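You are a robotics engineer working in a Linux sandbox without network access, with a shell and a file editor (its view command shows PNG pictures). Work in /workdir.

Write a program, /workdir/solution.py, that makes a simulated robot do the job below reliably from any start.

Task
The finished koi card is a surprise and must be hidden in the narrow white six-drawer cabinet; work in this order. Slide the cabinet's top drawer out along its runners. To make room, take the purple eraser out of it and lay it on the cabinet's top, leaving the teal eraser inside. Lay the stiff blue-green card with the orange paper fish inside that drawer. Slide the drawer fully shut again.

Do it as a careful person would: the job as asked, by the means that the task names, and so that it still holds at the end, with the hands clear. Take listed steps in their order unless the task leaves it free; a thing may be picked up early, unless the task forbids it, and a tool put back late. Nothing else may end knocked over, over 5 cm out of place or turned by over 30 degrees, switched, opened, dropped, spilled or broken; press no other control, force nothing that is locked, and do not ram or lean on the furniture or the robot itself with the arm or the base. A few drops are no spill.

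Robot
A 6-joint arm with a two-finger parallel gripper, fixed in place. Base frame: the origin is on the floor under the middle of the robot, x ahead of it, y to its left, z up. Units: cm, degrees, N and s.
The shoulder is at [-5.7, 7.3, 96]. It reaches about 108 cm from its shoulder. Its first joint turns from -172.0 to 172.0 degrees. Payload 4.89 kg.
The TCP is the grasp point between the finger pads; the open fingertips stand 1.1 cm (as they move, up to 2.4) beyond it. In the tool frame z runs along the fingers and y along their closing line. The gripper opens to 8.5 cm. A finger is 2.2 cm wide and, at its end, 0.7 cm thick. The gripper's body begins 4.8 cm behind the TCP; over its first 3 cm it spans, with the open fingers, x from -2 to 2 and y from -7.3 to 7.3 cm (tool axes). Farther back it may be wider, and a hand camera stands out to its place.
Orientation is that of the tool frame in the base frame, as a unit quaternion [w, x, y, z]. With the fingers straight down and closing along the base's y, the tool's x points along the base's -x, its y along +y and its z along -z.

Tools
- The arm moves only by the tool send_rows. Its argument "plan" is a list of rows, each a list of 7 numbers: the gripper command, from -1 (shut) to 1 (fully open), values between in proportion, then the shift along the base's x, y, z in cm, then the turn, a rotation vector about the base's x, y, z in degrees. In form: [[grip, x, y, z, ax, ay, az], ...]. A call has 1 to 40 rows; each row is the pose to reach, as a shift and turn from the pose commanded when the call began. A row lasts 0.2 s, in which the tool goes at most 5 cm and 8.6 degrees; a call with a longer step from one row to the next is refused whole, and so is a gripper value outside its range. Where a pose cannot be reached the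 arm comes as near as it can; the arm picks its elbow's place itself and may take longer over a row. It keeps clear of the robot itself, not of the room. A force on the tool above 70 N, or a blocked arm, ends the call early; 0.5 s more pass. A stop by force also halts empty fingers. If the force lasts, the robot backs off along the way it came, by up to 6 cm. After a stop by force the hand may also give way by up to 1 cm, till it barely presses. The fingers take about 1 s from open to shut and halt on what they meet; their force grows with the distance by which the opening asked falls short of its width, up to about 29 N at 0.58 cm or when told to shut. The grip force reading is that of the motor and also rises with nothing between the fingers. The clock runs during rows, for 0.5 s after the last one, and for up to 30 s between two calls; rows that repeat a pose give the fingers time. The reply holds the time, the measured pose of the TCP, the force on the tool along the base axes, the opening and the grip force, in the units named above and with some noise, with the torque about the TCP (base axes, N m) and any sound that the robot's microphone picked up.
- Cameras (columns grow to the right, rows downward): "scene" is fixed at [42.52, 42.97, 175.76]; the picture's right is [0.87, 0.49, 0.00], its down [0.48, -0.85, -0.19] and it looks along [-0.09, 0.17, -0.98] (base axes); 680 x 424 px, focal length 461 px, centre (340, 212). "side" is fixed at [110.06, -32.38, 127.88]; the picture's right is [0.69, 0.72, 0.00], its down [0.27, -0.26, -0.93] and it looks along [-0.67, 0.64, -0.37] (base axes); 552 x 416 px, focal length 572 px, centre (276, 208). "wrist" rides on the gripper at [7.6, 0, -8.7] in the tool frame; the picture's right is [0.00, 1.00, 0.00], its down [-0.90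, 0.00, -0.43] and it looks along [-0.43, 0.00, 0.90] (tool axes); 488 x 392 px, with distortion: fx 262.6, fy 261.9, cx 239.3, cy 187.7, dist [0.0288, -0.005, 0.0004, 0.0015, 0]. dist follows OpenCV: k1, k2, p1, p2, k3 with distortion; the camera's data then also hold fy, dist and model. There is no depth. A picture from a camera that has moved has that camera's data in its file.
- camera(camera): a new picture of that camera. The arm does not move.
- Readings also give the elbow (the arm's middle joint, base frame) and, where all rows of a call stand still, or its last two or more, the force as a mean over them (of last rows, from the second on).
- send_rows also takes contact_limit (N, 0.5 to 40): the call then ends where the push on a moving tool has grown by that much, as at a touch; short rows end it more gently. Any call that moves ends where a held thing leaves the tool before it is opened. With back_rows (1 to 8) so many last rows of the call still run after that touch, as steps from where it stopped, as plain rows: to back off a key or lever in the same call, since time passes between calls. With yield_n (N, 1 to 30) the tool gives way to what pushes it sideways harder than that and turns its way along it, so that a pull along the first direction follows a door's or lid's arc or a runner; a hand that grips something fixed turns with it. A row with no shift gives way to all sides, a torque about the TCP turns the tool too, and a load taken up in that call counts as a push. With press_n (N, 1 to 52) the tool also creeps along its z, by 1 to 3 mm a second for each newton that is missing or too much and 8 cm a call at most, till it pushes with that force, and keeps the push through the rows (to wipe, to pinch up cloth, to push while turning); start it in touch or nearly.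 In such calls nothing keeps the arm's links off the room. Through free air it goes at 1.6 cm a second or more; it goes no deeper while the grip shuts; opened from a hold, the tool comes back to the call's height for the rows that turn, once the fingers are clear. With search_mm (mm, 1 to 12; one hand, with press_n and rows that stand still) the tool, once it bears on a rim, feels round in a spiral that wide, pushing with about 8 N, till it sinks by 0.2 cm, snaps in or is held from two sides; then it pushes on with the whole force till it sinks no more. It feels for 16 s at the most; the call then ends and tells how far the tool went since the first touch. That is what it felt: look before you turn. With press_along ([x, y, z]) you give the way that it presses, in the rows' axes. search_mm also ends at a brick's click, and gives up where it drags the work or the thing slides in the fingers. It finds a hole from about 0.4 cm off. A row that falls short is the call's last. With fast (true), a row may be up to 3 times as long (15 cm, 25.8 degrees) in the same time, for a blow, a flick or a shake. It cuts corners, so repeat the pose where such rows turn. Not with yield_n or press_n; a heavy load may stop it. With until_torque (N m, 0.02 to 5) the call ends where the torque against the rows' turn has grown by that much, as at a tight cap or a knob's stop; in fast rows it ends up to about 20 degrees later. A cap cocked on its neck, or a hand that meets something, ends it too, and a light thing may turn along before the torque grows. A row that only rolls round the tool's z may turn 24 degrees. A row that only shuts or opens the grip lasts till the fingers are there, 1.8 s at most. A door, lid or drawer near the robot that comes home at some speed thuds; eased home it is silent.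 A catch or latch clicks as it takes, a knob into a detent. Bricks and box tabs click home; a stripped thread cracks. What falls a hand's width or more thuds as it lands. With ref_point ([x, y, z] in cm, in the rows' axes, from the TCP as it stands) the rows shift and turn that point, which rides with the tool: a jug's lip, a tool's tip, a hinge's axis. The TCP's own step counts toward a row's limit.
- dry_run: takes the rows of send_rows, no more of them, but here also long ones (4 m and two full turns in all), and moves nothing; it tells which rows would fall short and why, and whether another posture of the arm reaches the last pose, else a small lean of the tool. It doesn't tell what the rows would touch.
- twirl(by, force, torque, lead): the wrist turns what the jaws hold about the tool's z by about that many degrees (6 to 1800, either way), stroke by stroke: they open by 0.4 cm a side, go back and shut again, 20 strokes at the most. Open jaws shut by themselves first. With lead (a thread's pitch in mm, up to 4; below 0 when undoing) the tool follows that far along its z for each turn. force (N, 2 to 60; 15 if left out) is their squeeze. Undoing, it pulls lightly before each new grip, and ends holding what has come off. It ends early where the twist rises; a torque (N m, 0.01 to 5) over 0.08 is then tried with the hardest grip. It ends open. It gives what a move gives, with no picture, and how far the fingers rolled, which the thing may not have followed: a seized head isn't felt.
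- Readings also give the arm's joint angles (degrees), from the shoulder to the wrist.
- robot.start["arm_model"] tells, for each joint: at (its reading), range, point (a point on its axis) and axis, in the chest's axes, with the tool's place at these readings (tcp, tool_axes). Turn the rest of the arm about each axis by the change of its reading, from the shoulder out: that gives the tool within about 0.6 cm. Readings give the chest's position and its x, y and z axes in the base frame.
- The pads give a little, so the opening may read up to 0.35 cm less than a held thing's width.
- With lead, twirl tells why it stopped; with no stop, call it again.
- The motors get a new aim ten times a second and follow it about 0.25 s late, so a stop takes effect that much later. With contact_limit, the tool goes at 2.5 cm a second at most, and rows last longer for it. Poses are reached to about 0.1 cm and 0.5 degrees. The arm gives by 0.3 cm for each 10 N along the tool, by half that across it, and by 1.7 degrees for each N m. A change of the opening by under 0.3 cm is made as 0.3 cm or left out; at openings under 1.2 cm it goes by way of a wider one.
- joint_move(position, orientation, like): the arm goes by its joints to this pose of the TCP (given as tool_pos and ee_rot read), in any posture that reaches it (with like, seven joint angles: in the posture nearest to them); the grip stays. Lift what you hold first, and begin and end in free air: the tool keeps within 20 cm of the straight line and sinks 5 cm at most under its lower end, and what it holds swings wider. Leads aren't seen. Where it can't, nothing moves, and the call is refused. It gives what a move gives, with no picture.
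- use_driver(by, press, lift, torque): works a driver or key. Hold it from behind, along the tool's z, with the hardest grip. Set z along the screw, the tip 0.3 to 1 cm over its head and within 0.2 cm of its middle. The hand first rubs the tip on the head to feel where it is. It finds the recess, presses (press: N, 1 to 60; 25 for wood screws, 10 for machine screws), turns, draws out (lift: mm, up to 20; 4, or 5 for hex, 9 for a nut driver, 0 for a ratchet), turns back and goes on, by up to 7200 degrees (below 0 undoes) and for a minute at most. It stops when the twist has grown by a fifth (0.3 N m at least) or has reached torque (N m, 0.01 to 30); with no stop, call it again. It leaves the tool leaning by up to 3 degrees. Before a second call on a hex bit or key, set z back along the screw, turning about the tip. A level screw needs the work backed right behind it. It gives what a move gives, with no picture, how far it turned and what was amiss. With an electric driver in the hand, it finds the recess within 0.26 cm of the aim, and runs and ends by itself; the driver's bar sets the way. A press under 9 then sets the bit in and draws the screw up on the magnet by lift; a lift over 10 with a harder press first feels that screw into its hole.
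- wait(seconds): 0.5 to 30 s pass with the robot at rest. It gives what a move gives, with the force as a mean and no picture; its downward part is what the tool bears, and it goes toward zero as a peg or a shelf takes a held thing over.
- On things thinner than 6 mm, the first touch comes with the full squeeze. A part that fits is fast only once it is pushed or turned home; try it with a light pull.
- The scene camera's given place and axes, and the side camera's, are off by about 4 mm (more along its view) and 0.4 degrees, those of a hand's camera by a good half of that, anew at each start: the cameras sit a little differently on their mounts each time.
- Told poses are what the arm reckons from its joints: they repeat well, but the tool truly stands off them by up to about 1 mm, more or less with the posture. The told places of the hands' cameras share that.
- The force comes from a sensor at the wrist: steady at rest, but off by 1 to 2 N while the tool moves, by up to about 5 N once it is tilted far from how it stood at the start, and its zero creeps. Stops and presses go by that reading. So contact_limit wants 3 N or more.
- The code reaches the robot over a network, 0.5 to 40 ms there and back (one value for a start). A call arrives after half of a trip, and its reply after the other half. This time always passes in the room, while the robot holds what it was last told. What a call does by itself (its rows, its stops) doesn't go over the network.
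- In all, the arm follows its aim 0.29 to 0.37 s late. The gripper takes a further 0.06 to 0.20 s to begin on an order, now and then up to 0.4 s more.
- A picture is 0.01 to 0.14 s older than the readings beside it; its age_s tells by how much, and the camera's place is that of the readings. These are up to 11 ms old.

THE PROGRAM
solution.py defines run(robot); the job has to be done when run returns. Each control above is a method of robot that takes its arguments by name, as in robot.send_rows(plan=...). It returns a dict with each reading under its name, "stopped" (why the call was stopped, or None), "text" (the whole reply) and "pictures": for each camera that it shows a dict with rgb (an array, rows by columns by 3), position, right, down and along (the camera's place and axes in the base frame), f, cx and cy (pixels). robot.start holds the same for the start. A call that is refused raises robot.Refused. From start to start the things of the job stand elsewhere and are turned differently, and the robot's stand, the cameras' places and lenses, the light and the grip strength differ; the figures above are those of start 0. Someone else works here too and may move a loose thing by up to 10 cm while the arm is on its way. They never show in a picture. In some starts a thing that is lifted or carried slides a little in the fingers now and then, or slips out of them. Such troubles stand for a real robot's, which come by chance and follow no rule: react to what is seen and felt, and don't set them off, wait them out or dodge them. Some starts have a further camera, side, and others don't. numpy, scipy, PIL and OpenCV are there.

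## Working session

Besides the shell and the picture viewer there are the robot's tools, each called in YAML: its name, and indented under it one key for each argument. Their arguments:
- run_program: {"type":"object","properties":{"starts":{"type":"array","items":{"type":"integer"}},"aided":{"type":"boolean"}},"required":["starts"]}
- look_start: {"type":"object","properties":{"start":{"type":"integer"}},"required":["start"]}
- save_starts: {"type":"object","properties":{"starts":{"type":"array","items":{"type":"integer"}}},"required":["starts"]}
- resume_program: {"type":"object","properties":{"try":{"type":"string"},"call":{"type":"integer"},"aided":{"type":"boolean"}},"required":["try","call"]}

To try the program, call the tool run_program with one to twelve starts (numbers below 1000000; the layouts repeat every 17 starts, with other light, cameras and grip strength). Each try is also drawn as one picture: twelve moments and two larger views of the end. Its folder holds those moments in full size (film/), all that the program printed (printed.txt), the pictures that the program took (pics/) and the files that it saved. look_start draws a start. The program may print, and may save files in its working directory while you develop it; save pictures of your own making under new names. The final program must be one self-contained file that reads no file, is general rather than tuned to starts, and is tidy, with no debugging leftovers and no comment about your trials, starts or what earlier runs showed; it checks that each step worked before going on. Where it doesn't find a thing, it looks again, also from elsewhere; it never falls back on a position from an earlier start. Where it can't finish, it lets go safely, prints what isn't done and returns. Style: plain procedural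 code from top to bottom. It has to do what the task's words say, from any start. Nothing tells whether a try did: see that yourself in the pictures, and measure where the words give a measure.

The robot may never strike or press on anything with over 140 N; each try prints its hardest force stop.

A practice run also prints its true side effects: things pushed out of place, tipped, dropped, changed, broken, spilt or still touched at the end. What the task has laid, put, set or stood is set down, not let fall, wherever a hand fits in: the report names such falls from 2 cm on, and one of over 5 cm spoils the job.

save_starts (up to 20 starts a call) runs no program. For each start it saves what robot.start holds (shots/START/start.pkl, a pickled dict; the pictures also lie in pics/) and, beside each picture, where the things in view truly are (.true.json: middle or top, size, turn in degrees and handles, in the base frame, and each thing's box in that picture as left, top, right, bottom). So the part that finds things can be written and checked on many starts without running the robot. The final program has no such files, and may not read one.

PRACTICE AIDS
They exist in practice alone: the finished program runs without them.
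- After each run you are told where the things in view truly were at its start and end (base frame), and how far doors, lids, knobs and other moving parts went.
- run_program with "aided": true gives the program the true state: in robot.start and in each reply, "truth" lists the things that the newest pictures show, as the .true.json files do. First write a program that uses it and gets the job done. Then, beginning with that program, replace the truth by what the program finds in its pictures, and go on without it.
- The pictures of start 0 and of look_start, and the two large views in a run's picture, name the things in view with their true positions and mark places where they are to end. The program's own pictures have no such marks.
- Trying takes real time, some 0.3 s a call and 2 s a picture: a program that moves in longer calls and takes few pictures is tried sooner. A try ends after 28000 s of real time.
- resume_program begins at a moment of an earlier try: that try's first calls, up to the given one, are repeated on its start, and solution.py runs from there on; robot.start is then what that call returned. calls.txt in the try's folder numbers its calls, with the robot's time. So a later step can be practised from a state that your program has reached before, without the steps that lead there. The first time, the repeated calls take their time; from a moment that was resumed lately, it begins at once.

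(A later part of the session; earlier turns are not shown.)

View /workdir/pics/m_scene0.png

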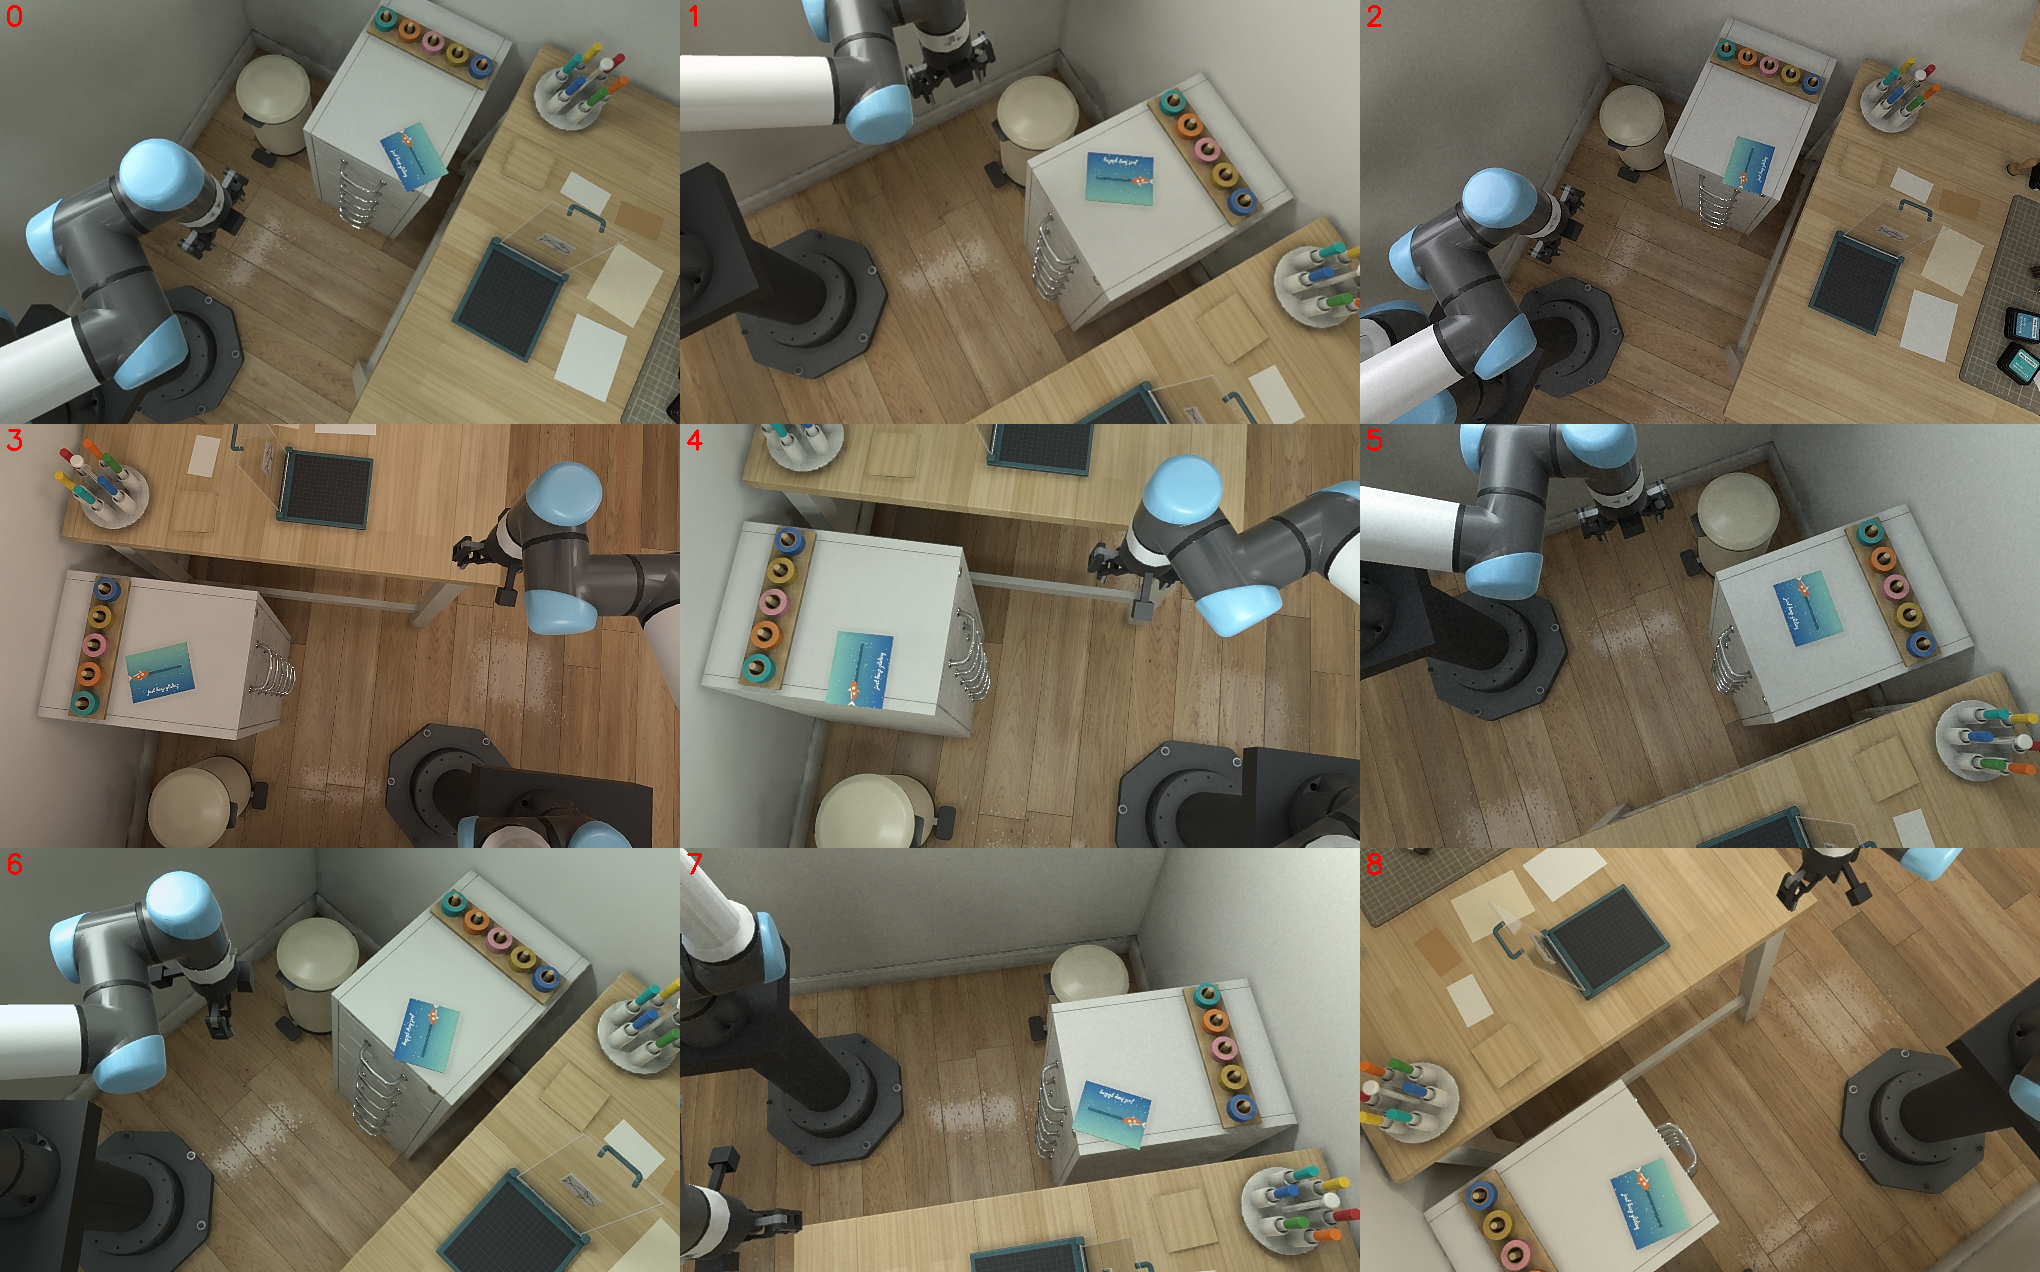

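View /workdir/pics/m_scene1.png

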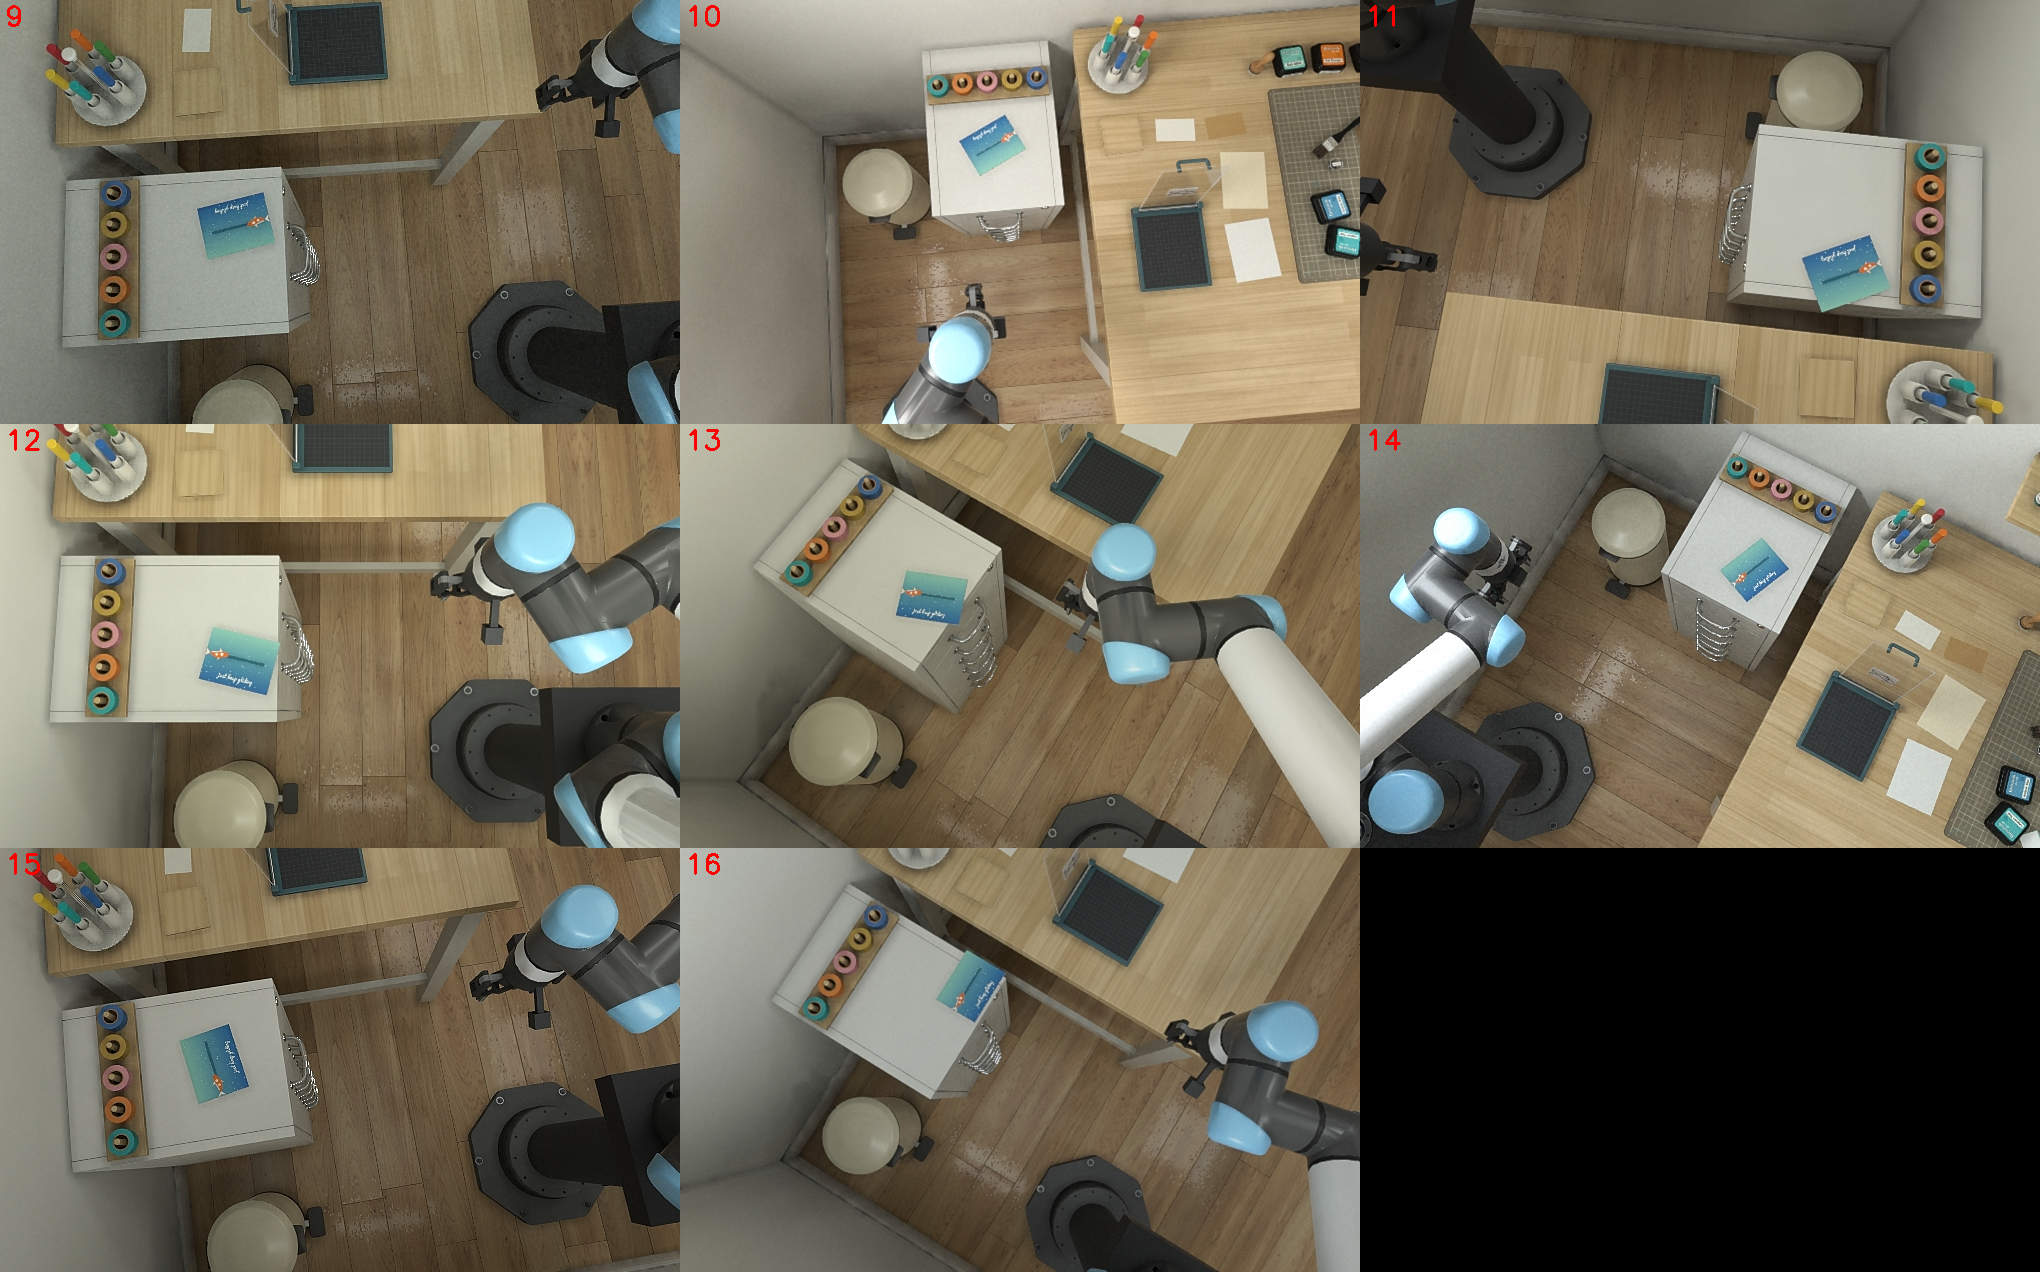

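View /workdir/pics/m_side0.png

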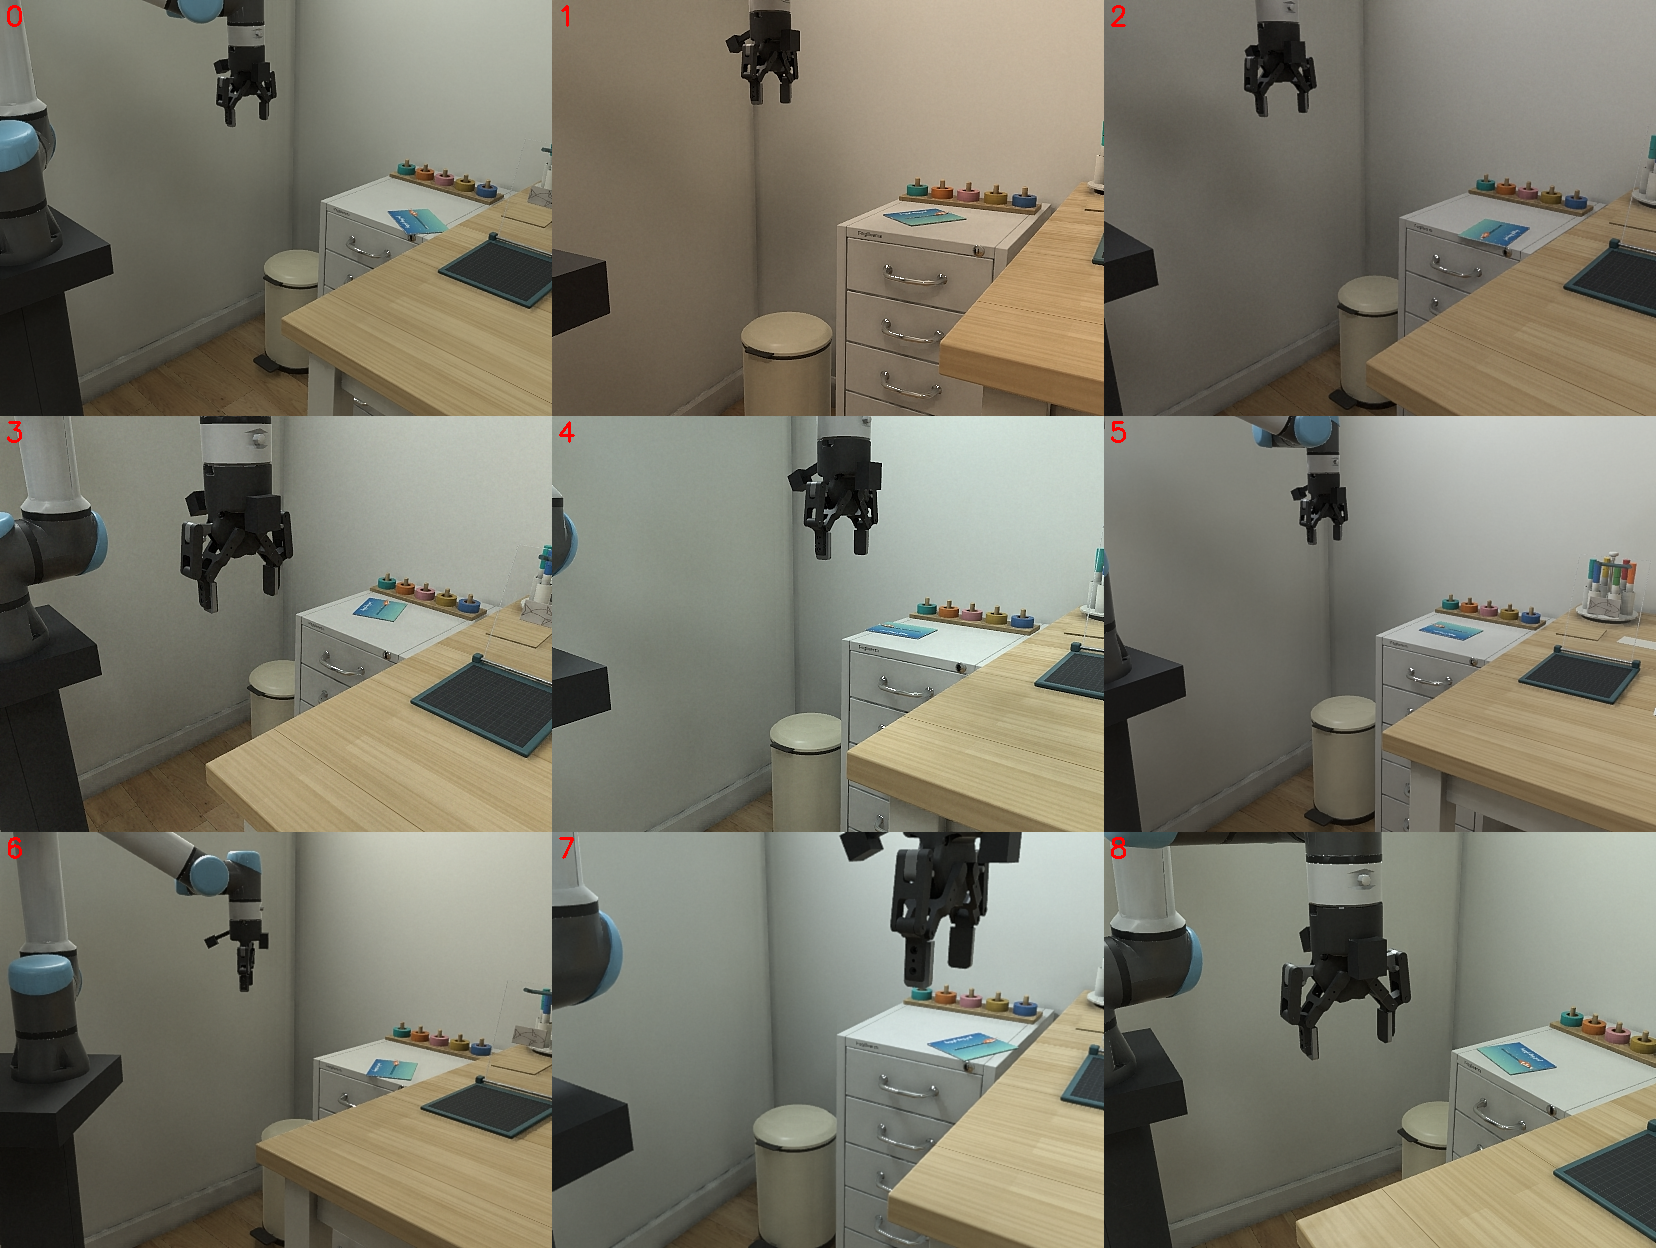

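View /workdir/pics/m_wrist0.png

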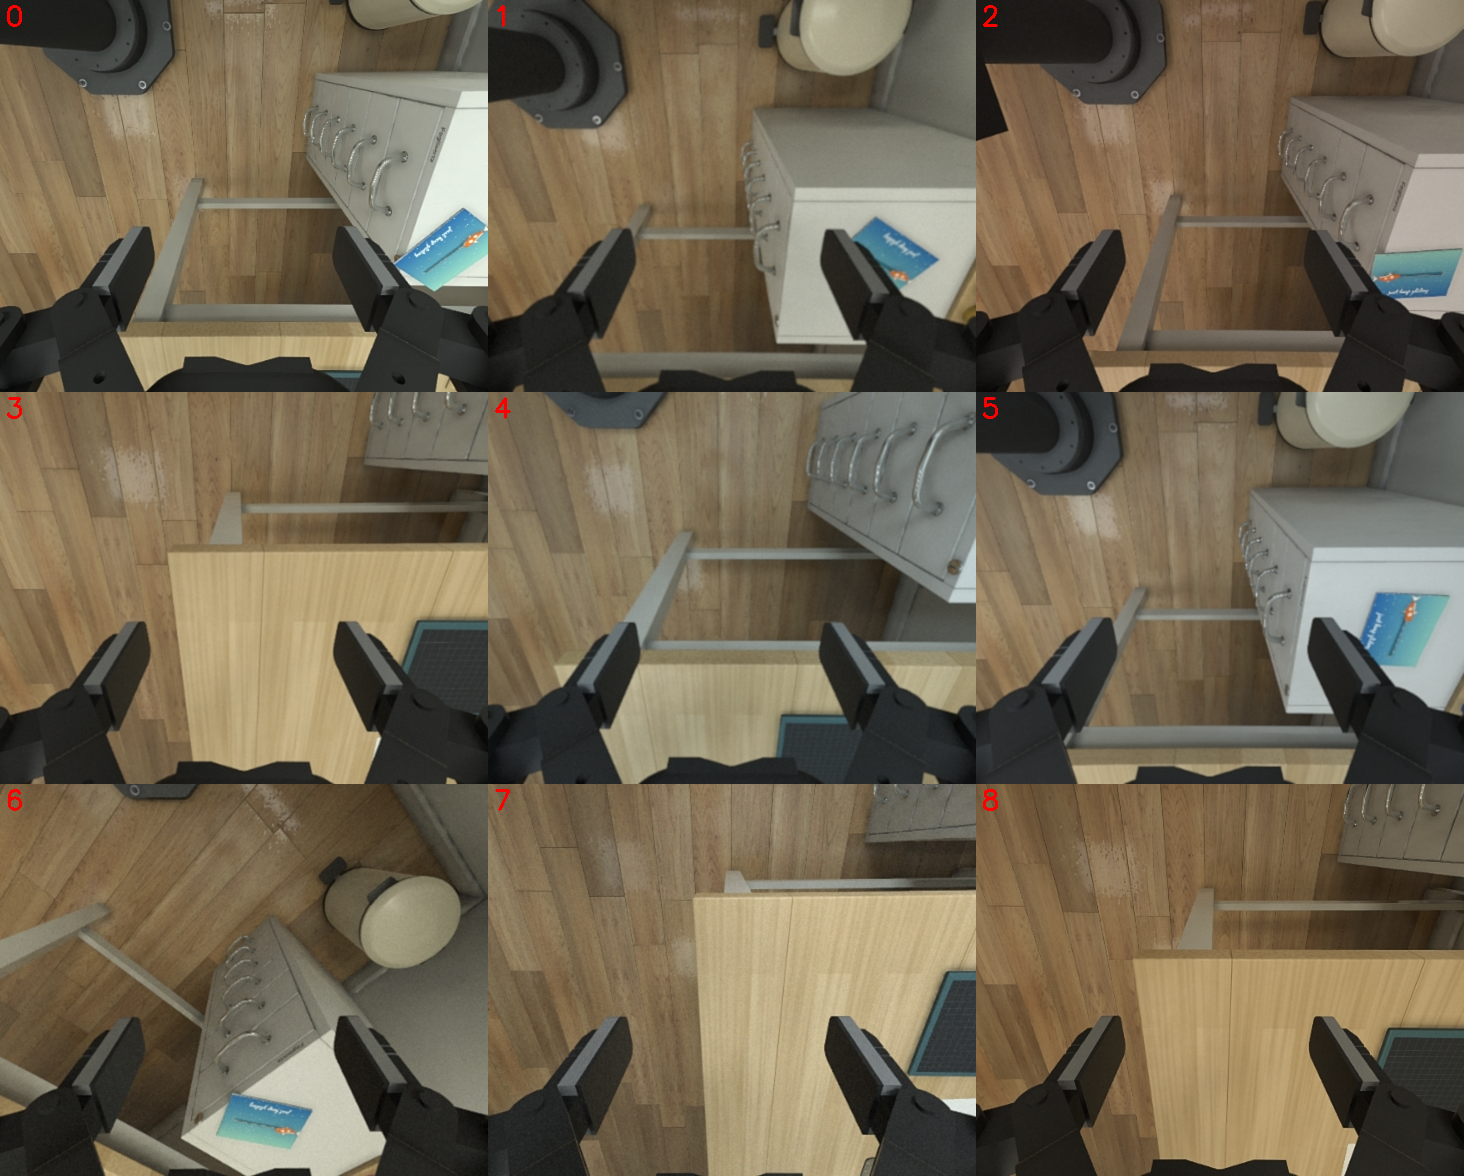

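```bash
mkdir -p /workdir/dev; cd /workdir/dev; cat > kin.py <<'E'
import numpy as np, pickle
from scipy.spatial.transform import Rotation as Rot
def load(i): return pickle.load(open(f'/workdir/shots/{i}/start.pkl','rb'))
def fk(st,q,pts=False):
    m=st['arm_model']; R=np.eye(3); t=np.zeros(3); P=[];A=[]
    for k in range(7):
        p=np.array(m['point'][k]);a=np.array(m['axis'][k])
        P.append(R@p+t);A.append(R@a)
        Rk=Rot.from_rotvec(a*np.radians(q[k]-m['at'][k])).as_matrix()
        t=t+R@(p-Rk@p);R=R@Rk
    c=np.array(st['chest position'])
    pos=R@np.array(m['tcp'])+t+c; Rt=R@np.array(m['tool_axes']).T
    return (pos,Rt,np.array(P)+c,np.array(A)) if pts else (pos,Rt)
def ik(st,pos,R,q0):
    q=np.array(q0,float); rg=np.array(st['arm_model']['range'])
    for it in range(200):
        p,Rt,P,A=fk(st,q,True)
        e=np.r_[pos-p,20*Rot.from_matrix(R@Rt.T).as_rotvec()]
        if np.linalg.norm(e)<0.02: return q,True
        J=np.vstack([np.cross(A,p-P).T,20*A.T])
        d=np.degrees(J.T@np.linalg.solve(J@J.T+1.0*np.eye(6),e))
        q=np.clip(q+d*min(1,15/np.abs(d).max()),rg[:,0],rg[:,1])
    return q,False
def frame(z,y):
    z=np.array(z,float);z/=np.linalg.norm(z);y=np.array(y,float);y-=z*(y@z);y/=np.linalg.norm(y)
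    return np.column_stack([np.cross(y,z),y,z])
E
python3 - <<'E'
import sys; sys.path.insert(0,'/workdir/dev')
from kin import *
np.set_printoptions(precision=1,suppress=True,linewidth=200)
for i in [0,3,6,14]:
    s=load(i); print(s['arm_model']['at'], s['arm_model']['point'][0], s['arm_model']['range'])
s=load(0); q0=s['arm_model']['at']
def show(n,p,R,q0):
    q,ok=ik(s,np.array(p,float),R,q0); _,_,P,A=fk(s,q,True); print(n,ok,q,'elbow',P[3],'w1',P[4],P[5],'w3',P[6]); return q
for y in [70.6,60.6,45,35,27]:
  for t in [0,30,45]:
    r=np.radians(t); z=[0,np.sin(r),-np.cos(r)]
    show(f'handle y{y} t{t}',[32,y,64.4],frame(z,[0,1,0]),q0)
for y in [73,63]:
  for t in [90,80,45]:
   for sg in (1,-1):
    r=np.radians(t); z=[0,np.sin(r),-np.cos(r)]
    show(f'flip y{y} t{t} {sg}',[32,y,72.2],frame(z,[0,0,sg]),[60,10,0,110,30,-90,0])
E
```

```text
[57.94, -0.68, 0.0, 112.57, 111.93, 90.06, 58.06] [6.0, 0.0, 0.0] [[-170.0, 170.0], [-95.0, 112.0], [0.0, 0.0], [2.0, 164.0], [-66.0, 273.0], [-170.0, 170.0], [-175.0, 175.0]]
[7.2, 4.24, 0.0, 110.89, 115.11, 90.0, 7.2] [6.0, 0.0, 0.0] [[-170.0, 170.0], [-95.0, 112.0], [0.0, 0.0], [2.0, 164.0], [-66.0, 273.0], [-170.0, 170.0], [-175.0, 175.0]]
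[16.86, -0.28, 0.0, 121.37, 120.99, 89.99, 16.93] [6.0, 0.0, 0.0] [[-170.0, 170.0], [-95.0, 112.0], [0.0, 0.0], [2.0, 164.0], [-66.0, 273.0], [-170.0, 170.0], [-175.0, 175.0]]
[81.47, 0.23, 0.0, 115.27, 115.43, 89.99, 81.47] [6.0, 0.0, 0.0] [[-170.0, 170.0], [-95.0, 112.0], [0.0, 0.0], [2.0, 164.0], [-66.0, 273.0], [-170.0, 170.0], [-175.0, 175.0]]
handle y70.6 t0 True [ 59.5  60.5   0.   75.9 136.4  90.   59.5] elbow [ 24.2  32.2 117. ] w1 [37.9 55.5 88.6] [26.9 62.  88.6] w3 [32.  70.6 78.6]
handle y70.6 t30 True [ 54.   60.8   0.   94.4 180.3  72.9  57.8] elbow [ 27.3  30.4 116.7] w1 [36.9 43.7 81.1] [26.7 51.2 81.1] w3 [32.  63.5 76.7]
handle y70.6 t45 True [ 51.1  66.5   0.   97.1 201.5  63.6  60.3] elbow [ 30.   30.7 113. ] w1 [36.9 39.4 75.4] [27.  47.3 75.4] w3 [32.  60.6 74.5]
handle y60.6 t0 True [ 55.1  52.6   0.   95.4 148.   90.   55.1] elbow [ 24.8  28.1 121.8] w1 [36.7 45.1 88.6] [26.3 52.4 88.6] w3 [32.  60.6 78.6]
handle y60.6 t30 True [ 47.7  56.2   0.  110.7 190.1  70.3  51.8] elbow [ 29.3  26.6 119.6] w1 [35.2 33.1 81.4] [25.8 41.7 81.4] w3 [32.  53.5 76.7]
handle y60.6 t45 True [ 43.8  63.6   0.  112.7 210.9  59.3  53.6] elbow [ 33.   26.8 114.9] w1 [34.9 28.6 75.8] [26.1 37.8 75.8] w3 [32.  50.6 74.4]
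handle y45 t0 True [ 45.   44.4   0.  120.1 164.5  90.   45. ] elbow [ 26.5  21.5 126.4] w1 [33.9 28.9 88.6] [24.9 37.9 88.6] w3 [32.  45.  78.6]
handle y45 t30 True [ 33.   53.4   0.  132.4 203.2  65.2  36.9] elbow [ 34.2  19.2 121.4] w1 [30.9 17.  82.4] [24.  27.7 82.4] w3 [32.  37.9 76.7]
handle y45 t45 True [ 26.4  63.6   0.  133.5 221.1  50.7  35.1] elbow [ 39.8  17.6 114.9] w1 [29.5 12.4 77.5] [23.8 23.8 77.5] w3 [32.  35.  74.5]
handle y35 t0 True [ 35.5  41.8   0.  133.6 175.4  90.   35.5] elbow [ 28.7  17.  127.7] w1 [31.2 18.8 88.6] [23.9 29.2 88.6] w3 [32.  35.  78.6]
handle y35 t30 True [ 18.6  54.5   0.  144.1 209.   61.7  21.3] elbow [ 38.6  11.7 120.7] w1 [26.7  7.7 83.6] [22.7 19.8 83.6] w3 [32.  27.9 76.7]
handle y35 t45 True [  9.4  65.5   0.  145.1 219.9  45.8  13.2] elbow [ 44.1   7.  113.6] w1 [24.3  3.7 79.9] [22.3 16.3 79.9] w3 [32.  25.  74.4]
handle y27 t0 True [ 25.1  41.9   0.  143.1 184.9  90.   25.1] elbow [ 31.4  12.7 127.7] w1 [28.3 11.2 88.6] [22.9 22.7 88.6] w3 [32.  27.  78.6]
handle y27 t30 True [  3.2  56.4   0.  151.9 210.2  60.    3.8] elbow [ 41.3   2.7 119.6] w1 [22.7  1.6 85. ] [22.  14.3 85. ] w3 [32.  19.9 76.7]
handle y27 t45 True [ -8.   65.3   0.  152.7 210.1  45.6 -11.2] elbow [ 44.3  -4.7 113.8] w1 [20.4 -1.3 82.9] [22.2 11.3 82.9] w3 [32.  17.  74.4]
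flip y73 t90 1 True [ 47.9  59.6   0.   94.7  64.3 -47.9 -90. ] elbow [ 30.   27.7 117.5] w1 [41.4 40.3 82.2] [32.  48.8 82.2] w3 [32.  58.8 72.2]
flip y73 t90 -1 True [ 47.9  59.6   0.   94.7  64.3 -47.9  90. ] elbow [ 30.   27.7 117.5] w1 [41.4 40.3 82.2] [32.  48.8 82.2] w3 [32.  58.8 72.2]
flip y73 t80 1 True [ 48.2  56.6   0.   91.4  44.7 -49.  -98.8] elbow [ 29.2  26.9 119.4] w1 [43.  42.4 86.1] [33.5 50.9 86.1] w3 [32.  59.  74.7]
flip y73 t80 -1 True [ 48.2  56.6   0.   91.4  44.7 -49.   81.2] elbow [ 29.2  26.9 119.4] w1 [43.  42.4 86.1] [33.5 50.9 86.1] w3 [32.  59.  74.7]
flip y73 t45 1 True [  52.5   58.2    0.    67.4  -15.9  -64.5 -118.5] elbow [ 27.5  29.1 118.4] w1 [46.8 54.4 95.5] [36.8 62.1 95.5] w3 [32.  63.  82.3]
flip y73 t45 -1 True [ 52.5  58.2   0.   67.4 -15.9 -64.5  61.5] elbow [ 27.5  29.1 118.4] w1 [46.8 54.4 95.5] [36.8 62.1 95.5] w3 [32.  62.9 82.2]
flip y63 t90 1 True [ 39.5  55.4   0.  110.2  75.6 -39.5 -90. ] elbow [ 32.5  22.8 120.2] w1 [40.1 29.  82.2] [32.  38.8 82.2] w3 [32.  48.8 72.2]
flip y63 t90 -1 True [ 39.5  55.4   0.  110.2  75.6 -39.5  90. ] elbow [ 32.5  22.8 120.2] w1 [40.1 29.  82.2] [32.  38.8 82.2] w3 [32.  48.8 72.2]
flip y63 t80 1 True [  39.9   51.5    0.   106.9   53.   -40.9 -101.7] elbow [ 31.1  21.8 122.5] w1 [42.2 31.1 86. ] [34.  40.9 86.1] w3 [32.  49.  74.7]
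flip y63 t80 -1 True [ 39.9  51.5   0.  106.9  53.  -40.9  78.3] elbow [ 31.1  21.8 122.5] w1 [42.2 31.1 86. ] [34.  40.9 86. ] w3 [32.  49.  74.7]
flip y63 t45 1 True [  45.8   49.4    0.    87.3   -7.7  -60.4 -124.6] elbow [ 28.   23.6 123.7] w1 [46.8 42.8 95.1] [37.7 51.7 95.1] w3 [32.  53.  82.2]
flip y63 t45 -1 True [ 45.7  49.4   0.   87.4  -7.6 -60.4  55.4] elbow [ 28.   23.6 123.7] w1 [46.8 42.8 95.1] [37.7 51.7 95.1] w3 [32.  52.9 82.2]
```

```bash
cd /workdir; cat > dev/base.py <<'E'
import numpy as np, pickle, cv2
from scipy.spatial.transform import Rotation as Rot
np.set_printoptions(precision=2, suppress=True, linewidth=200)
UP = np.array([0., 0., 1.])
S = {}
def frame(z, y):
    z = np.array(z, float); z /= np.linalg.norm(z); y = np.array(y, float); y -= z*(y@z); y /= np.linalg.norm(y)
    return np.column_stack([np.cross(y, z), y, z])
def pose(r):
    w, x, y, z = r['ee_rot']
    return np.array(r['tool_pos'], float), Rot.from_quat([x, y, z, w]).as_matrix()
def note(r, tag=''):
    S['r'] = r
    print(tag, 't', r['time_s'], 'p', r['tool_pos'], 'F', r['force'], 'M', r['moment'], 'w', r['gripper_width'], r['finger_force'], 'q', r['joint angles'], 'stop', r['stopped'], list(r.get('pictures') or {}))
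    return r
def move(robot, p=None, R=None, grip=None, step=4.0, turn=7.0, hold=0, tag='', **kw):
    p0, R0 = pose(S['r'])
    p = p0 if p is None else np.array(p, float); R = R0 if R is None else R
    if grip is not None: S['g'] = grip/4.25-1
    rv = np.degrees(Rot.from_matrix(R@R0.T).as_rotvec())
    n = max(1, int(np.ceil(max(np.linalg.norm(p-p0)/step, np.linalg.norm(rv)/turn))))
    if n+hold > 40:
        move(robot, (p+p0)/2, Rot.from_rotvec(np.radians(rv/2)).as_matrix()@R0, None, step, turn, 0, tag, **kw)
        if S['r']['stopped']: return S['r']
        return move(robot, p, R, None, step, turn, hold, tag, **kw)
    rows = [[S['g'], *((p-p0)*k/n), *(rv*k/n)] for k in range(1, n+1)]
    rows += [rows[-1]]*hold
    return note(robot.send_rows(plan=[[float(v) for v in r] for r in rows], **kw), tag)
def snap(robot, cam, name):
    r = robot.camera(camera=cam)
    pickle.dump(r, open(name+'.pkl', 'wb'))
    return r
def things(r): return {t['name']: t for t in (r['truth']['things'] if isinstance(r['truth'], dict) else r['truth'])}
E
cat dev/base.py > solution.py; cat >> solution.py <<'E'
def run(robot):
    S['r'] = robot.start; S['g'] = 1
    T = things(robot.start)
    d = T['top paper cabinet drawer']; h = np.array(d['handles'][0]); v = -np.array(d['axis']); v /= np.linalg.norm(v); u = np.cross(v, UP)
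    def tool(t, y):
        t = np.radians(t); return frame(v*np.sin(t)-UP*np.cos(t), y)
    r = move(robot, h-8*v+26*UP, tool(0, -u), tag='view1'); print(r['text']); print(r.keys()); snap(robot, 'wrist', 'v1')
    move(robot, h+10*v+28*UP, tool(-15, -u), tag='view2'); snap(robot, 'wrist', 'v2')
    move(robot, h-14*v+12*UP, tool(30, -u), tag='view3'); snap(robot, 'wrist', 'v3')
    Rg = tool(45, v)
    move(robot, h-10*Rg[:, 2], Rg, grip=3.5, tag='pre'); snap(robot, 'wrist', 'v4'); snap(robot, 'side', 's4')
    move(robot, h-3*Rg[:, 2], Rg, tag='pre2'); snap(robot, 'wrist', 'v5')
    move(robot, h, Rg, tag='in', contact_limit=8); snap(robot, 'wrist', 'v6'); snap(robot, 'side', 's6')
    move(robot, grip=0, hold=4, tag='shut'); snap(robot, 'wrist', 'v7')
    r = move(robot, h-6*v, Rg, step=1, tag='pull', contact_limit=30); print(r['text'])
    for k, t in [(12, 30), (18, 20), (24, 15), (30, 10)]:
        r = move(robot, h-k*v, tool(t, v), step=1, turn=2, tag='pull', contact_limit=30)
    snap(robot, 'side', 's8')
    move(robot, grip=3.5, hold=4, tag='open')
    p, R = pose(S['r'])
    move(robot, p-12*R[:, 2], tag='up')
    move(robot, h-30*v+26*UP, grip=8.5, tag='up')
    move(robot, h-18*v+26*UP, tool(0, -u), tag='view'); r = snap(robot, 'wrist', 'v9'); print(r['truth'])
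    move(robot, h-10*v+22*UP, tool(-20, -u), tag='view'); r = snap(robot, 'wrist', 'v10'); print(r['truth'])
    r = snap(robot, 'scene', 'c10'); print(r['truth']); snap(robot, 'side', 's10')
E
```

```text
(no output)
```

run_program:
  starts: [1]
  aided: true

```text
start 1: the program ran to its end; ended at 42 s after 31 calls; force stops 0; side effects: none; picture: runs/002_start1/film.png
truly, at the start (base frame, cm): top paper cabinet drawer middle [32.0, 82.9, 62.6], slid to 0.0 (shut 0.0, open 36.5); paper cabinet top top [32.0, 92.1, 72.0], turned 0.0 degrees; koi slider card middle [28.0, 84.7, 72.2], turned -124.0 degrees; paper koi middle [30.6, 87.9, 72.5], slid to 0.0 (shut 0.0, open 8.6)
truly, at the end (base frame, cm): top paper cabinet drawer middle [32.0, 53.7, 62.6], slid to 29.21 (shut 0.0, open 36.5); eraser middle [40.8, 52.8, 60.5], turned -15.0 degrees; paper cabinet top top [32.0, 92.1, 72.0], turned 0.0 degrees; koi slider card middle [28.0, 84.7, 72.2], turned -124.0 degrees; top paper cabinet drawer inside top [32.0, 62.0, 59.9], turned 0.0 degrees; eraser middle [39.0, 77.3, 60.5], turned -24.0 degrees; paper koi middle [30.6, 87.9, 72.5], slid to 0.0 (shut 0.0, open 8.6); stamp platform middle [72.5, 56.5, 79.1], turned 0.0 degrees; stamp platform lid middle [72.5, 68.4, 89.4], turned to 105.0 degrees (shut -1.0, open 105.0); plywood square middle [64.0, 85.0, 78.2], turned 3.0 degrees; second paper cabinet drawer middle [32.0, 82.9, 51.3], slid to 0.0 (shut 0.0, open 36.5)
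truly, parts that move: top paper cabinet drawer slides from 0 (shut) to 365 (open) mm: 0 at the start, 0 to 297.2 on the way, 292.1 at the end; paper koi slides from 0 (shut) to 86 (open) mm: 0 at the start, 0 to 0 on the way, 0 at the end; stamp platform lid turns from -1 (shut) to 105 (open) degrees: 105 at the start, 105 to 105 on the way, 105 at the end; second paper cabinet drawer slides from 0 (shut) to 365 (open) mm: 0 at the start, 0 to 0 on the way, 0 at the end; third paper cabinet drawer slides from 0 (shut) to 365 (open) mm: 0 at the start, 0 to 0 on the way, 0 at the end; fourth paper cabinet drawer slides from 0 (shut) to 365 (open) mm: 0 at the start, 0 to 0 on the way, 0 at the end
'centre': [39.0, 77.3, 60.5], 'size': [6.2, 2.2, 1.2], 'yaw': -24.0, 'tilt': 0, 'foot_top_z': [59.9, 61.0]}, {'name': 'paper koi', 'centre': [30.6, 87.9, 72.5], 'moves': 'slides', 'axis': [-0.56, -0.83, 0.0], 'now': 0.0, 'shut_open': [0.0, 8.6]}, {'name': 'stamp platform', 'centre': [72.5, 56.5, 79.1], 'size': [17.0, 20.0, 2.2], 'yaw': 0.0, 'tilt': 0, 'foot_top_z': [78.0, 80.2]}, {'name': 'stamp platform lid', 'centre': [72.5, 68.4, 89.4], 'handles': [[72.5, 72.9, 96.9]], 'moves': 'turns', 'axis': [-1.0, 0.0, 0.0], 'pivot': [72.5, 65.7, 79.5], 'now': 105.0, 'shut_open': [-1.0, 105.0]}, {'name': 'plywood square', 'centre': [64.0, 85.0, 78.2], 'size': [9.5, 9.5, 0.4], 'yaw': 3.0, 'tilt': 0, 'foot_top_z': [78.0, 78.4]}, {'name': 'second paper cabinet drawer', 'centre': [32.0, 82.9, 51.3], 'handles': [[32.0, 65.6, 53.1]], 'moves': 'slides', 'axis': [0.0, -1.0, 0.0], 'now': 0.0, 'shut_open': [0.0, 36.5]}]
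[{'name': 'top paper cabinet drawer', 'centre': [32.0, 53.7, 62.6], 'handles': [[32.0, 36.4, 64.4]], 'moves': 'slides', 'axis': [0.0, -1.0, 0.0], 'now': 29.21, 'shut_open': [0.0, 36.5]}, {'name': 'eraser', 'centre': [40.8, 52.8, 60.5], 'size': [6.2, 2.2, 1.2], 'yaw': -15.0, 'tilt': 0, 'foot_top_z': [59.9, 61.0]}, {'name': 'paper cabinet top', 'top': [32.0, 92.1, 72.0], 'size': [31.6, 42.6], 'yaw': 0.0}, {'name': 'koi slider card', 'centre': [28.0, 84.7, 72.2], 'size': [14.0, 10.8, 0.4], 'yaw': -124.0, 'tilt': 0, 'foot_top_z': [72.0, 72.3]}, {'name': 'top paper cabinet drawer inside', 'top': [32.0, 62.0, 59.9], 'size': [26.0, 39.2], 'yaw': 0.0}, {'name': 'eraser', 'centre': [39.0, 77.3, 60.5], 'size': [6.2, 2.2, 1.2], 'yaw': -24.0, 'tilt': 0, 'foot_top_z': [59.9, 61.0]}, {'name': 'paper koi', 'centre': [30.6, 87.9, 72.5], 'moves': 'slides', 'axis': [-0.56, -0.83, 0.0], 'now': 0.0, 'shut_open': [0.0, 8.6]}, {'name': 'stamp platform', 'centre': [72.5, 56.5, 79.1], 'size': [17.0, 20.0, 2.2], 'yaw': 0.0, 'tilt': 0, 'foot_top_z': [78.0, 80.2]}, {'name': 'stamp platform lid', 'centre': [72.5, 68.4, 89.4], 'handles': [[72.5, 72.9, 96.9]], 'moves': 'turns', 'axis': [-1.0, 0.0, 0.0], 'pivot': [72.5, 65.7, 79.5], 'now': 105.0, 'shut_open': [-1.0, 105.0]}, {'name': 'plywood square', 'centre': [64.0, 85.0, 78.2], 'size': [9.5, 9.5, 0.4], 'yaw': 3.0, 'tilt': 0, 'foot_top_z': [78.0, 78.4]}, {'name': 'second paper cabinet drawer', 'centre': [32.0, 82.9, 51.3], 'handles': [[32.0, 65.6, 53.1]], 'moves': 'slides', 'axis': [0.0, -1.0, 0.0], 'now': 0.0, 'shut_open': [0.0, 36.5]}]
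```

```bash
cd /workdir/runs/002_start1; ls . pics; cut -c1-260 printed.txt | head -70; cat calls.txt | head -8 | cut -c1-200
python3 - <<'E'
import pickle,cv2,numpy as np
ims=[pickle.load(open(f'{n}.pkl','rb'))['pictures']['wrist']['rgb'] for n in ['v1','v2','v3','v4','v5','v6','v7','v9','v10']]
cv2.imwrite('/workdir/pics/a.png',np.vstack([np.hstack(ims[3*r:3*r+3]) for r in range(3)])[:,:,::-1])
E
```

```text
.:
c10.pkl
calls.txt
film
film.png
pics
printed.txt
s10.pkl
s4.pkl
s6.pkl
s8.pkl
solution.py
v1.pkl
v10.pkl
v2.pkl
v3.pkl
v4.pkl
v5.pkl
v6.pkl
v7.pkl
v9.pkl

pics:
000_scene.json
000_scene.png
000_side.json
000_side.png
000_wrist.json
000_wrist.png
002_wrist.json
002_wrist.png
005_wrist.json
005_wrist.png
007_wrist.json
007_wrist.png
010_wrist.json
010_wrist.png
011_side.json
011_side.png
013_wrist.json
013_wrist.png
015_wrist.json
015_wrist.png
016_side.json
016_side.png
019_wrist.json
019_wrist.png
027_side.json
027_side.png
034_wrist.json
034_wrist.png
036_wrist.json
036_wrist.png
037_scene.json
037_scene.png
038_side.json
038_side.png
view1 t 3.4 p [32.01, 57.56, 90.39] F [0.0, -0.5, 0.6] M [0.04, 0.01, 0.0] w 8.53 0.1 q [53.4, 25.1, 0.0, 95.4, 120.2, 90.0, -36.5] stop None []
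time_s: 3.4
tool_pos: [32.01, 57.56, 90.39]
ee_rot: [-0.003, -0.706, 0.708, 0.0]
force: [0.0, -0.5, 0.6]
moment: [0.04, 0.01, 0.0]
gripper_width: 8.53
finger_force: 0.1
joint angles: [53.4, 25.1, 0.0, 95.4, 120.2, 90.0, -36.5]
elbow: [16.2, 14.91, 134.52]
joints allow a turn about the tool's z of: [210.0, -130.0]
chest position: [-0.0, 0.02, 96.02]
chest axes: [[1.0, -0.0001, 0.0], [0.0001, 1.0, 0.0], [0.0, 0.0, 1.0]]
dict_keys(['stopped', 'text', 'time_s', 'tool_pos', 'ee_rot', 'force', 'moment', 'gripper_width', 'finger_force', 'joint angles', 'elbow', "joints allow a turn about the tool's z of", 'chest position', 'chest axes', 'truth', 'pictures'])
view2 t 5.1 p [31.99, 75.64, 92.39] F [0.5, -1.4, 1.1] M [0.2, 0.07, -0.01] w 8.53 0.1 q [63.5, 57.4, 0.0, 33.8, 78.0, 96.8, -25.9] stop None []
view3 t 7.5 p [32.02, 51.61, 76.47] F [1.0, 1.1, -1.1] M [-0.02, 0.14, 0.1] w 8.53 0.1 q [40.3, 34.1, 0.0, 127.8, 182.3, 67.7, -45.6] stop None []
pre t 11.0 p [31.98, 58.48, 71.42] F [1.0, 0.7, -1.7] M [0.17, 0.11, 0.14] w 3.56 0.1 q [42.0, 52.5, 0.0, 120.2, 206.6, 58.3, 51.6] stop None []
pre2 t 12.2 p [32.03, 63.49, 66.54] F [1.5, 0.3, -1.7] M [0.19, 0.16, 0.17] w 3.56 0.0 q [46.2, 61.1, 0.0, 109.9, 206.8, 60.9, 56.0] stop None []
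in t 14.2 p [31.96, 65.61, 64.4] F [0.7, 1.6, -2.1] M [0.12, 0.08, 0.1] w 3.56 0.0 q [47.8, 64.7, 0.0, 105.2, 206.5, 61.9, 57.5] stop None []
shut t 16.6 p [31.96, 65.58, 64.36] F [-1.5, -2.2, -2.5] M [0.34, 0.12, 0.05] w 1.17 36.9 q [47.7, 64.8, 0.0, 105.2, 206.3, 61.5, 57.3] stop None []
pull t 19.7 p [31.98, 59.76, 64.38] F [-0.9, 4.2, -2.7] M [0.39, 0.21, 0.1] w 1.17 36.6 q [43.0, 63.5, 0.0, 113.9, 211.6, 58.7, 53.0] stop None []
time_s: 19.7
tool_pos: [31.98, 59.76, 64.38]
ee_rot: [-0.001, 0.001, 0.924, 0.384]
force: [-0.9, 4.2, -2.7]
moment: [0.39, 0.21, 0.1]
gripper_width: 1.17
finger_force: 36.6
joint angles: [43.0, 63.5, 0.0, 113.9, 211.6, 58.7, 53.0]
elbow: [33.28, 26.5, 115.0]
joints allow a turn about the tool's z of: [120.0, -220.0]
chest position: [-0.0, 0.03, 96.02]
chest axes: [[1.0, 0.0, 0.0], [0.0, 1.0, -0.0001], [0.0, 0.0001, 1.0]]
pull t 22.9 p [31.96, 53.6, 64.46] F [-0.8, 4.0, -1.9] M [0.29, 0.28, 0.08] w 1.2 37.2 q [41.9, 54.4, 0.0, 121.1, 197.0, 67.8, 46.2] stop None []
pull t 26.0 p [31.98, 47.61, 64.51] F [-3.9, 3.9, 2.1] M [0.15, 0.23, 0.02] w 1.2 36.8 q [39.9, 48.8, 0.0, 126.2, 188.3, 74.6, 41.8] stop None []
pull t 29.1 p [31.98, 41.58, 64.49] F [-4.5, 3.7, 4.3] M [0.14, 0.16, -0.01] w 1.2 36.7 q [36.0, 46.0, 0.0, 132.0, 186.9, 78.1, 36.9] stop None []
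pull t 32.2 p [32.01, 35.87, 64.39] F [4.1, -2.5, 0.1] M [0.2, 0.1, 0.01] w 1.2 36.6 q [30.4, 44.9, 0.0, 137.9, 188.9, 79.6, 30.6] stop stopped in row 6: the force on the tool changed by as much as was asked; the commanded pose now lies on the row's line, as f
open t 34.4 p [31.94, 35.87, 64.45] F [0.1, -2.8, -0.7] M [0.16, 0.1, 0.04] w 3.43 0.1 q [30.5, 44.8, 0.0, 138.0, 189.0, 79.6, 30.7] stop None []
up t 35.7 p [31.93, 33.42, 76.17] F [0.6, -0.4, -0.5] M [0.09, 0.08, 0.03] w 3.48 0.1 q [27.3, 19.2, 0.0, 142.8, 167.7, 79.5, 27.5] stop None []
up t 37.2 p [32.03, 35.6, 90.4] F [0.7, -0.2, 0.0] M [0.05, 0.11, 0.02] w 8.53 0.1 q [30.4, -2.5, 0.0, 132.9, 136.3, 80.1, 30.6] stop None []
view t 40.5 p [31.97, 47.63, 90.38] F [0.7, -0.5, 0.5] M [0.06, 0.09, 0.0] w 8.53 0.0 q [47.0, 14.4, 0.0, 110.8, 125.0, 89.8, -43.0] stop None []
[{'name': 'top paper cabinet drawer', 'centre': [32.0, 53.7, 62.6], 'handles': [[32.0, 36.4, 64.4]], 'moves': 'slides', 'axis': [0.0, -1.0, 0.0], 'now': 29.21, 'shut_open': [0.0, 36.5]}, {'name': 'eraser', 'centre': [40.8, 52.8, 60.5], 'size': [6.2, 2.2, 1.2],
view t 41.9 p [32.02, 55.64, 86.39] F [-0.4, -1.9, 2.9] M [0.36, -0.03, 0.01] w 8.53 0.1 q [56.7, 34.3, 0.0, 84.8, 102.0, 100.9, -31.5] stop None []
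[{'name': 'top paper cabinet drawer', 'centre': [32.0, 53.7, 62.6], 'handles': [[32.0, 36.4, 64.4]], 'moves': 'slides', 'axis': [0.0, -1.0, 0.0], 'now': 29.21, 'shut_open': [0.0, 36.5]}, {'name': 'eraser', 'centre': [40.8, 52.8, 60.5], 'size': [6.2, 2.2, 1.2],
[{'name': 'top paper cabinet drawer', 'centre': [32.0, 53.7, 62.6], 'handles': [[32.0, 36.4, 64.4]], 'moves': 'slides', 'axis': [0.0, -1.0, 0.0], 'now': 29.21, 'shut_open': [0.0, 36.5]}, {'name': 'eraser', 'centre': [40.8, 52.8, 60.5], 'size': [6.2, 2.2, 1.2],
1 3.4 s send_rows
2 3.4 s camera
3 5.1 s send_rows
4 5.1 s camera
5 7.5 s send_rows
6 7.5 s camera
7 11.0 s send_rows
8 11.1 s camera
```

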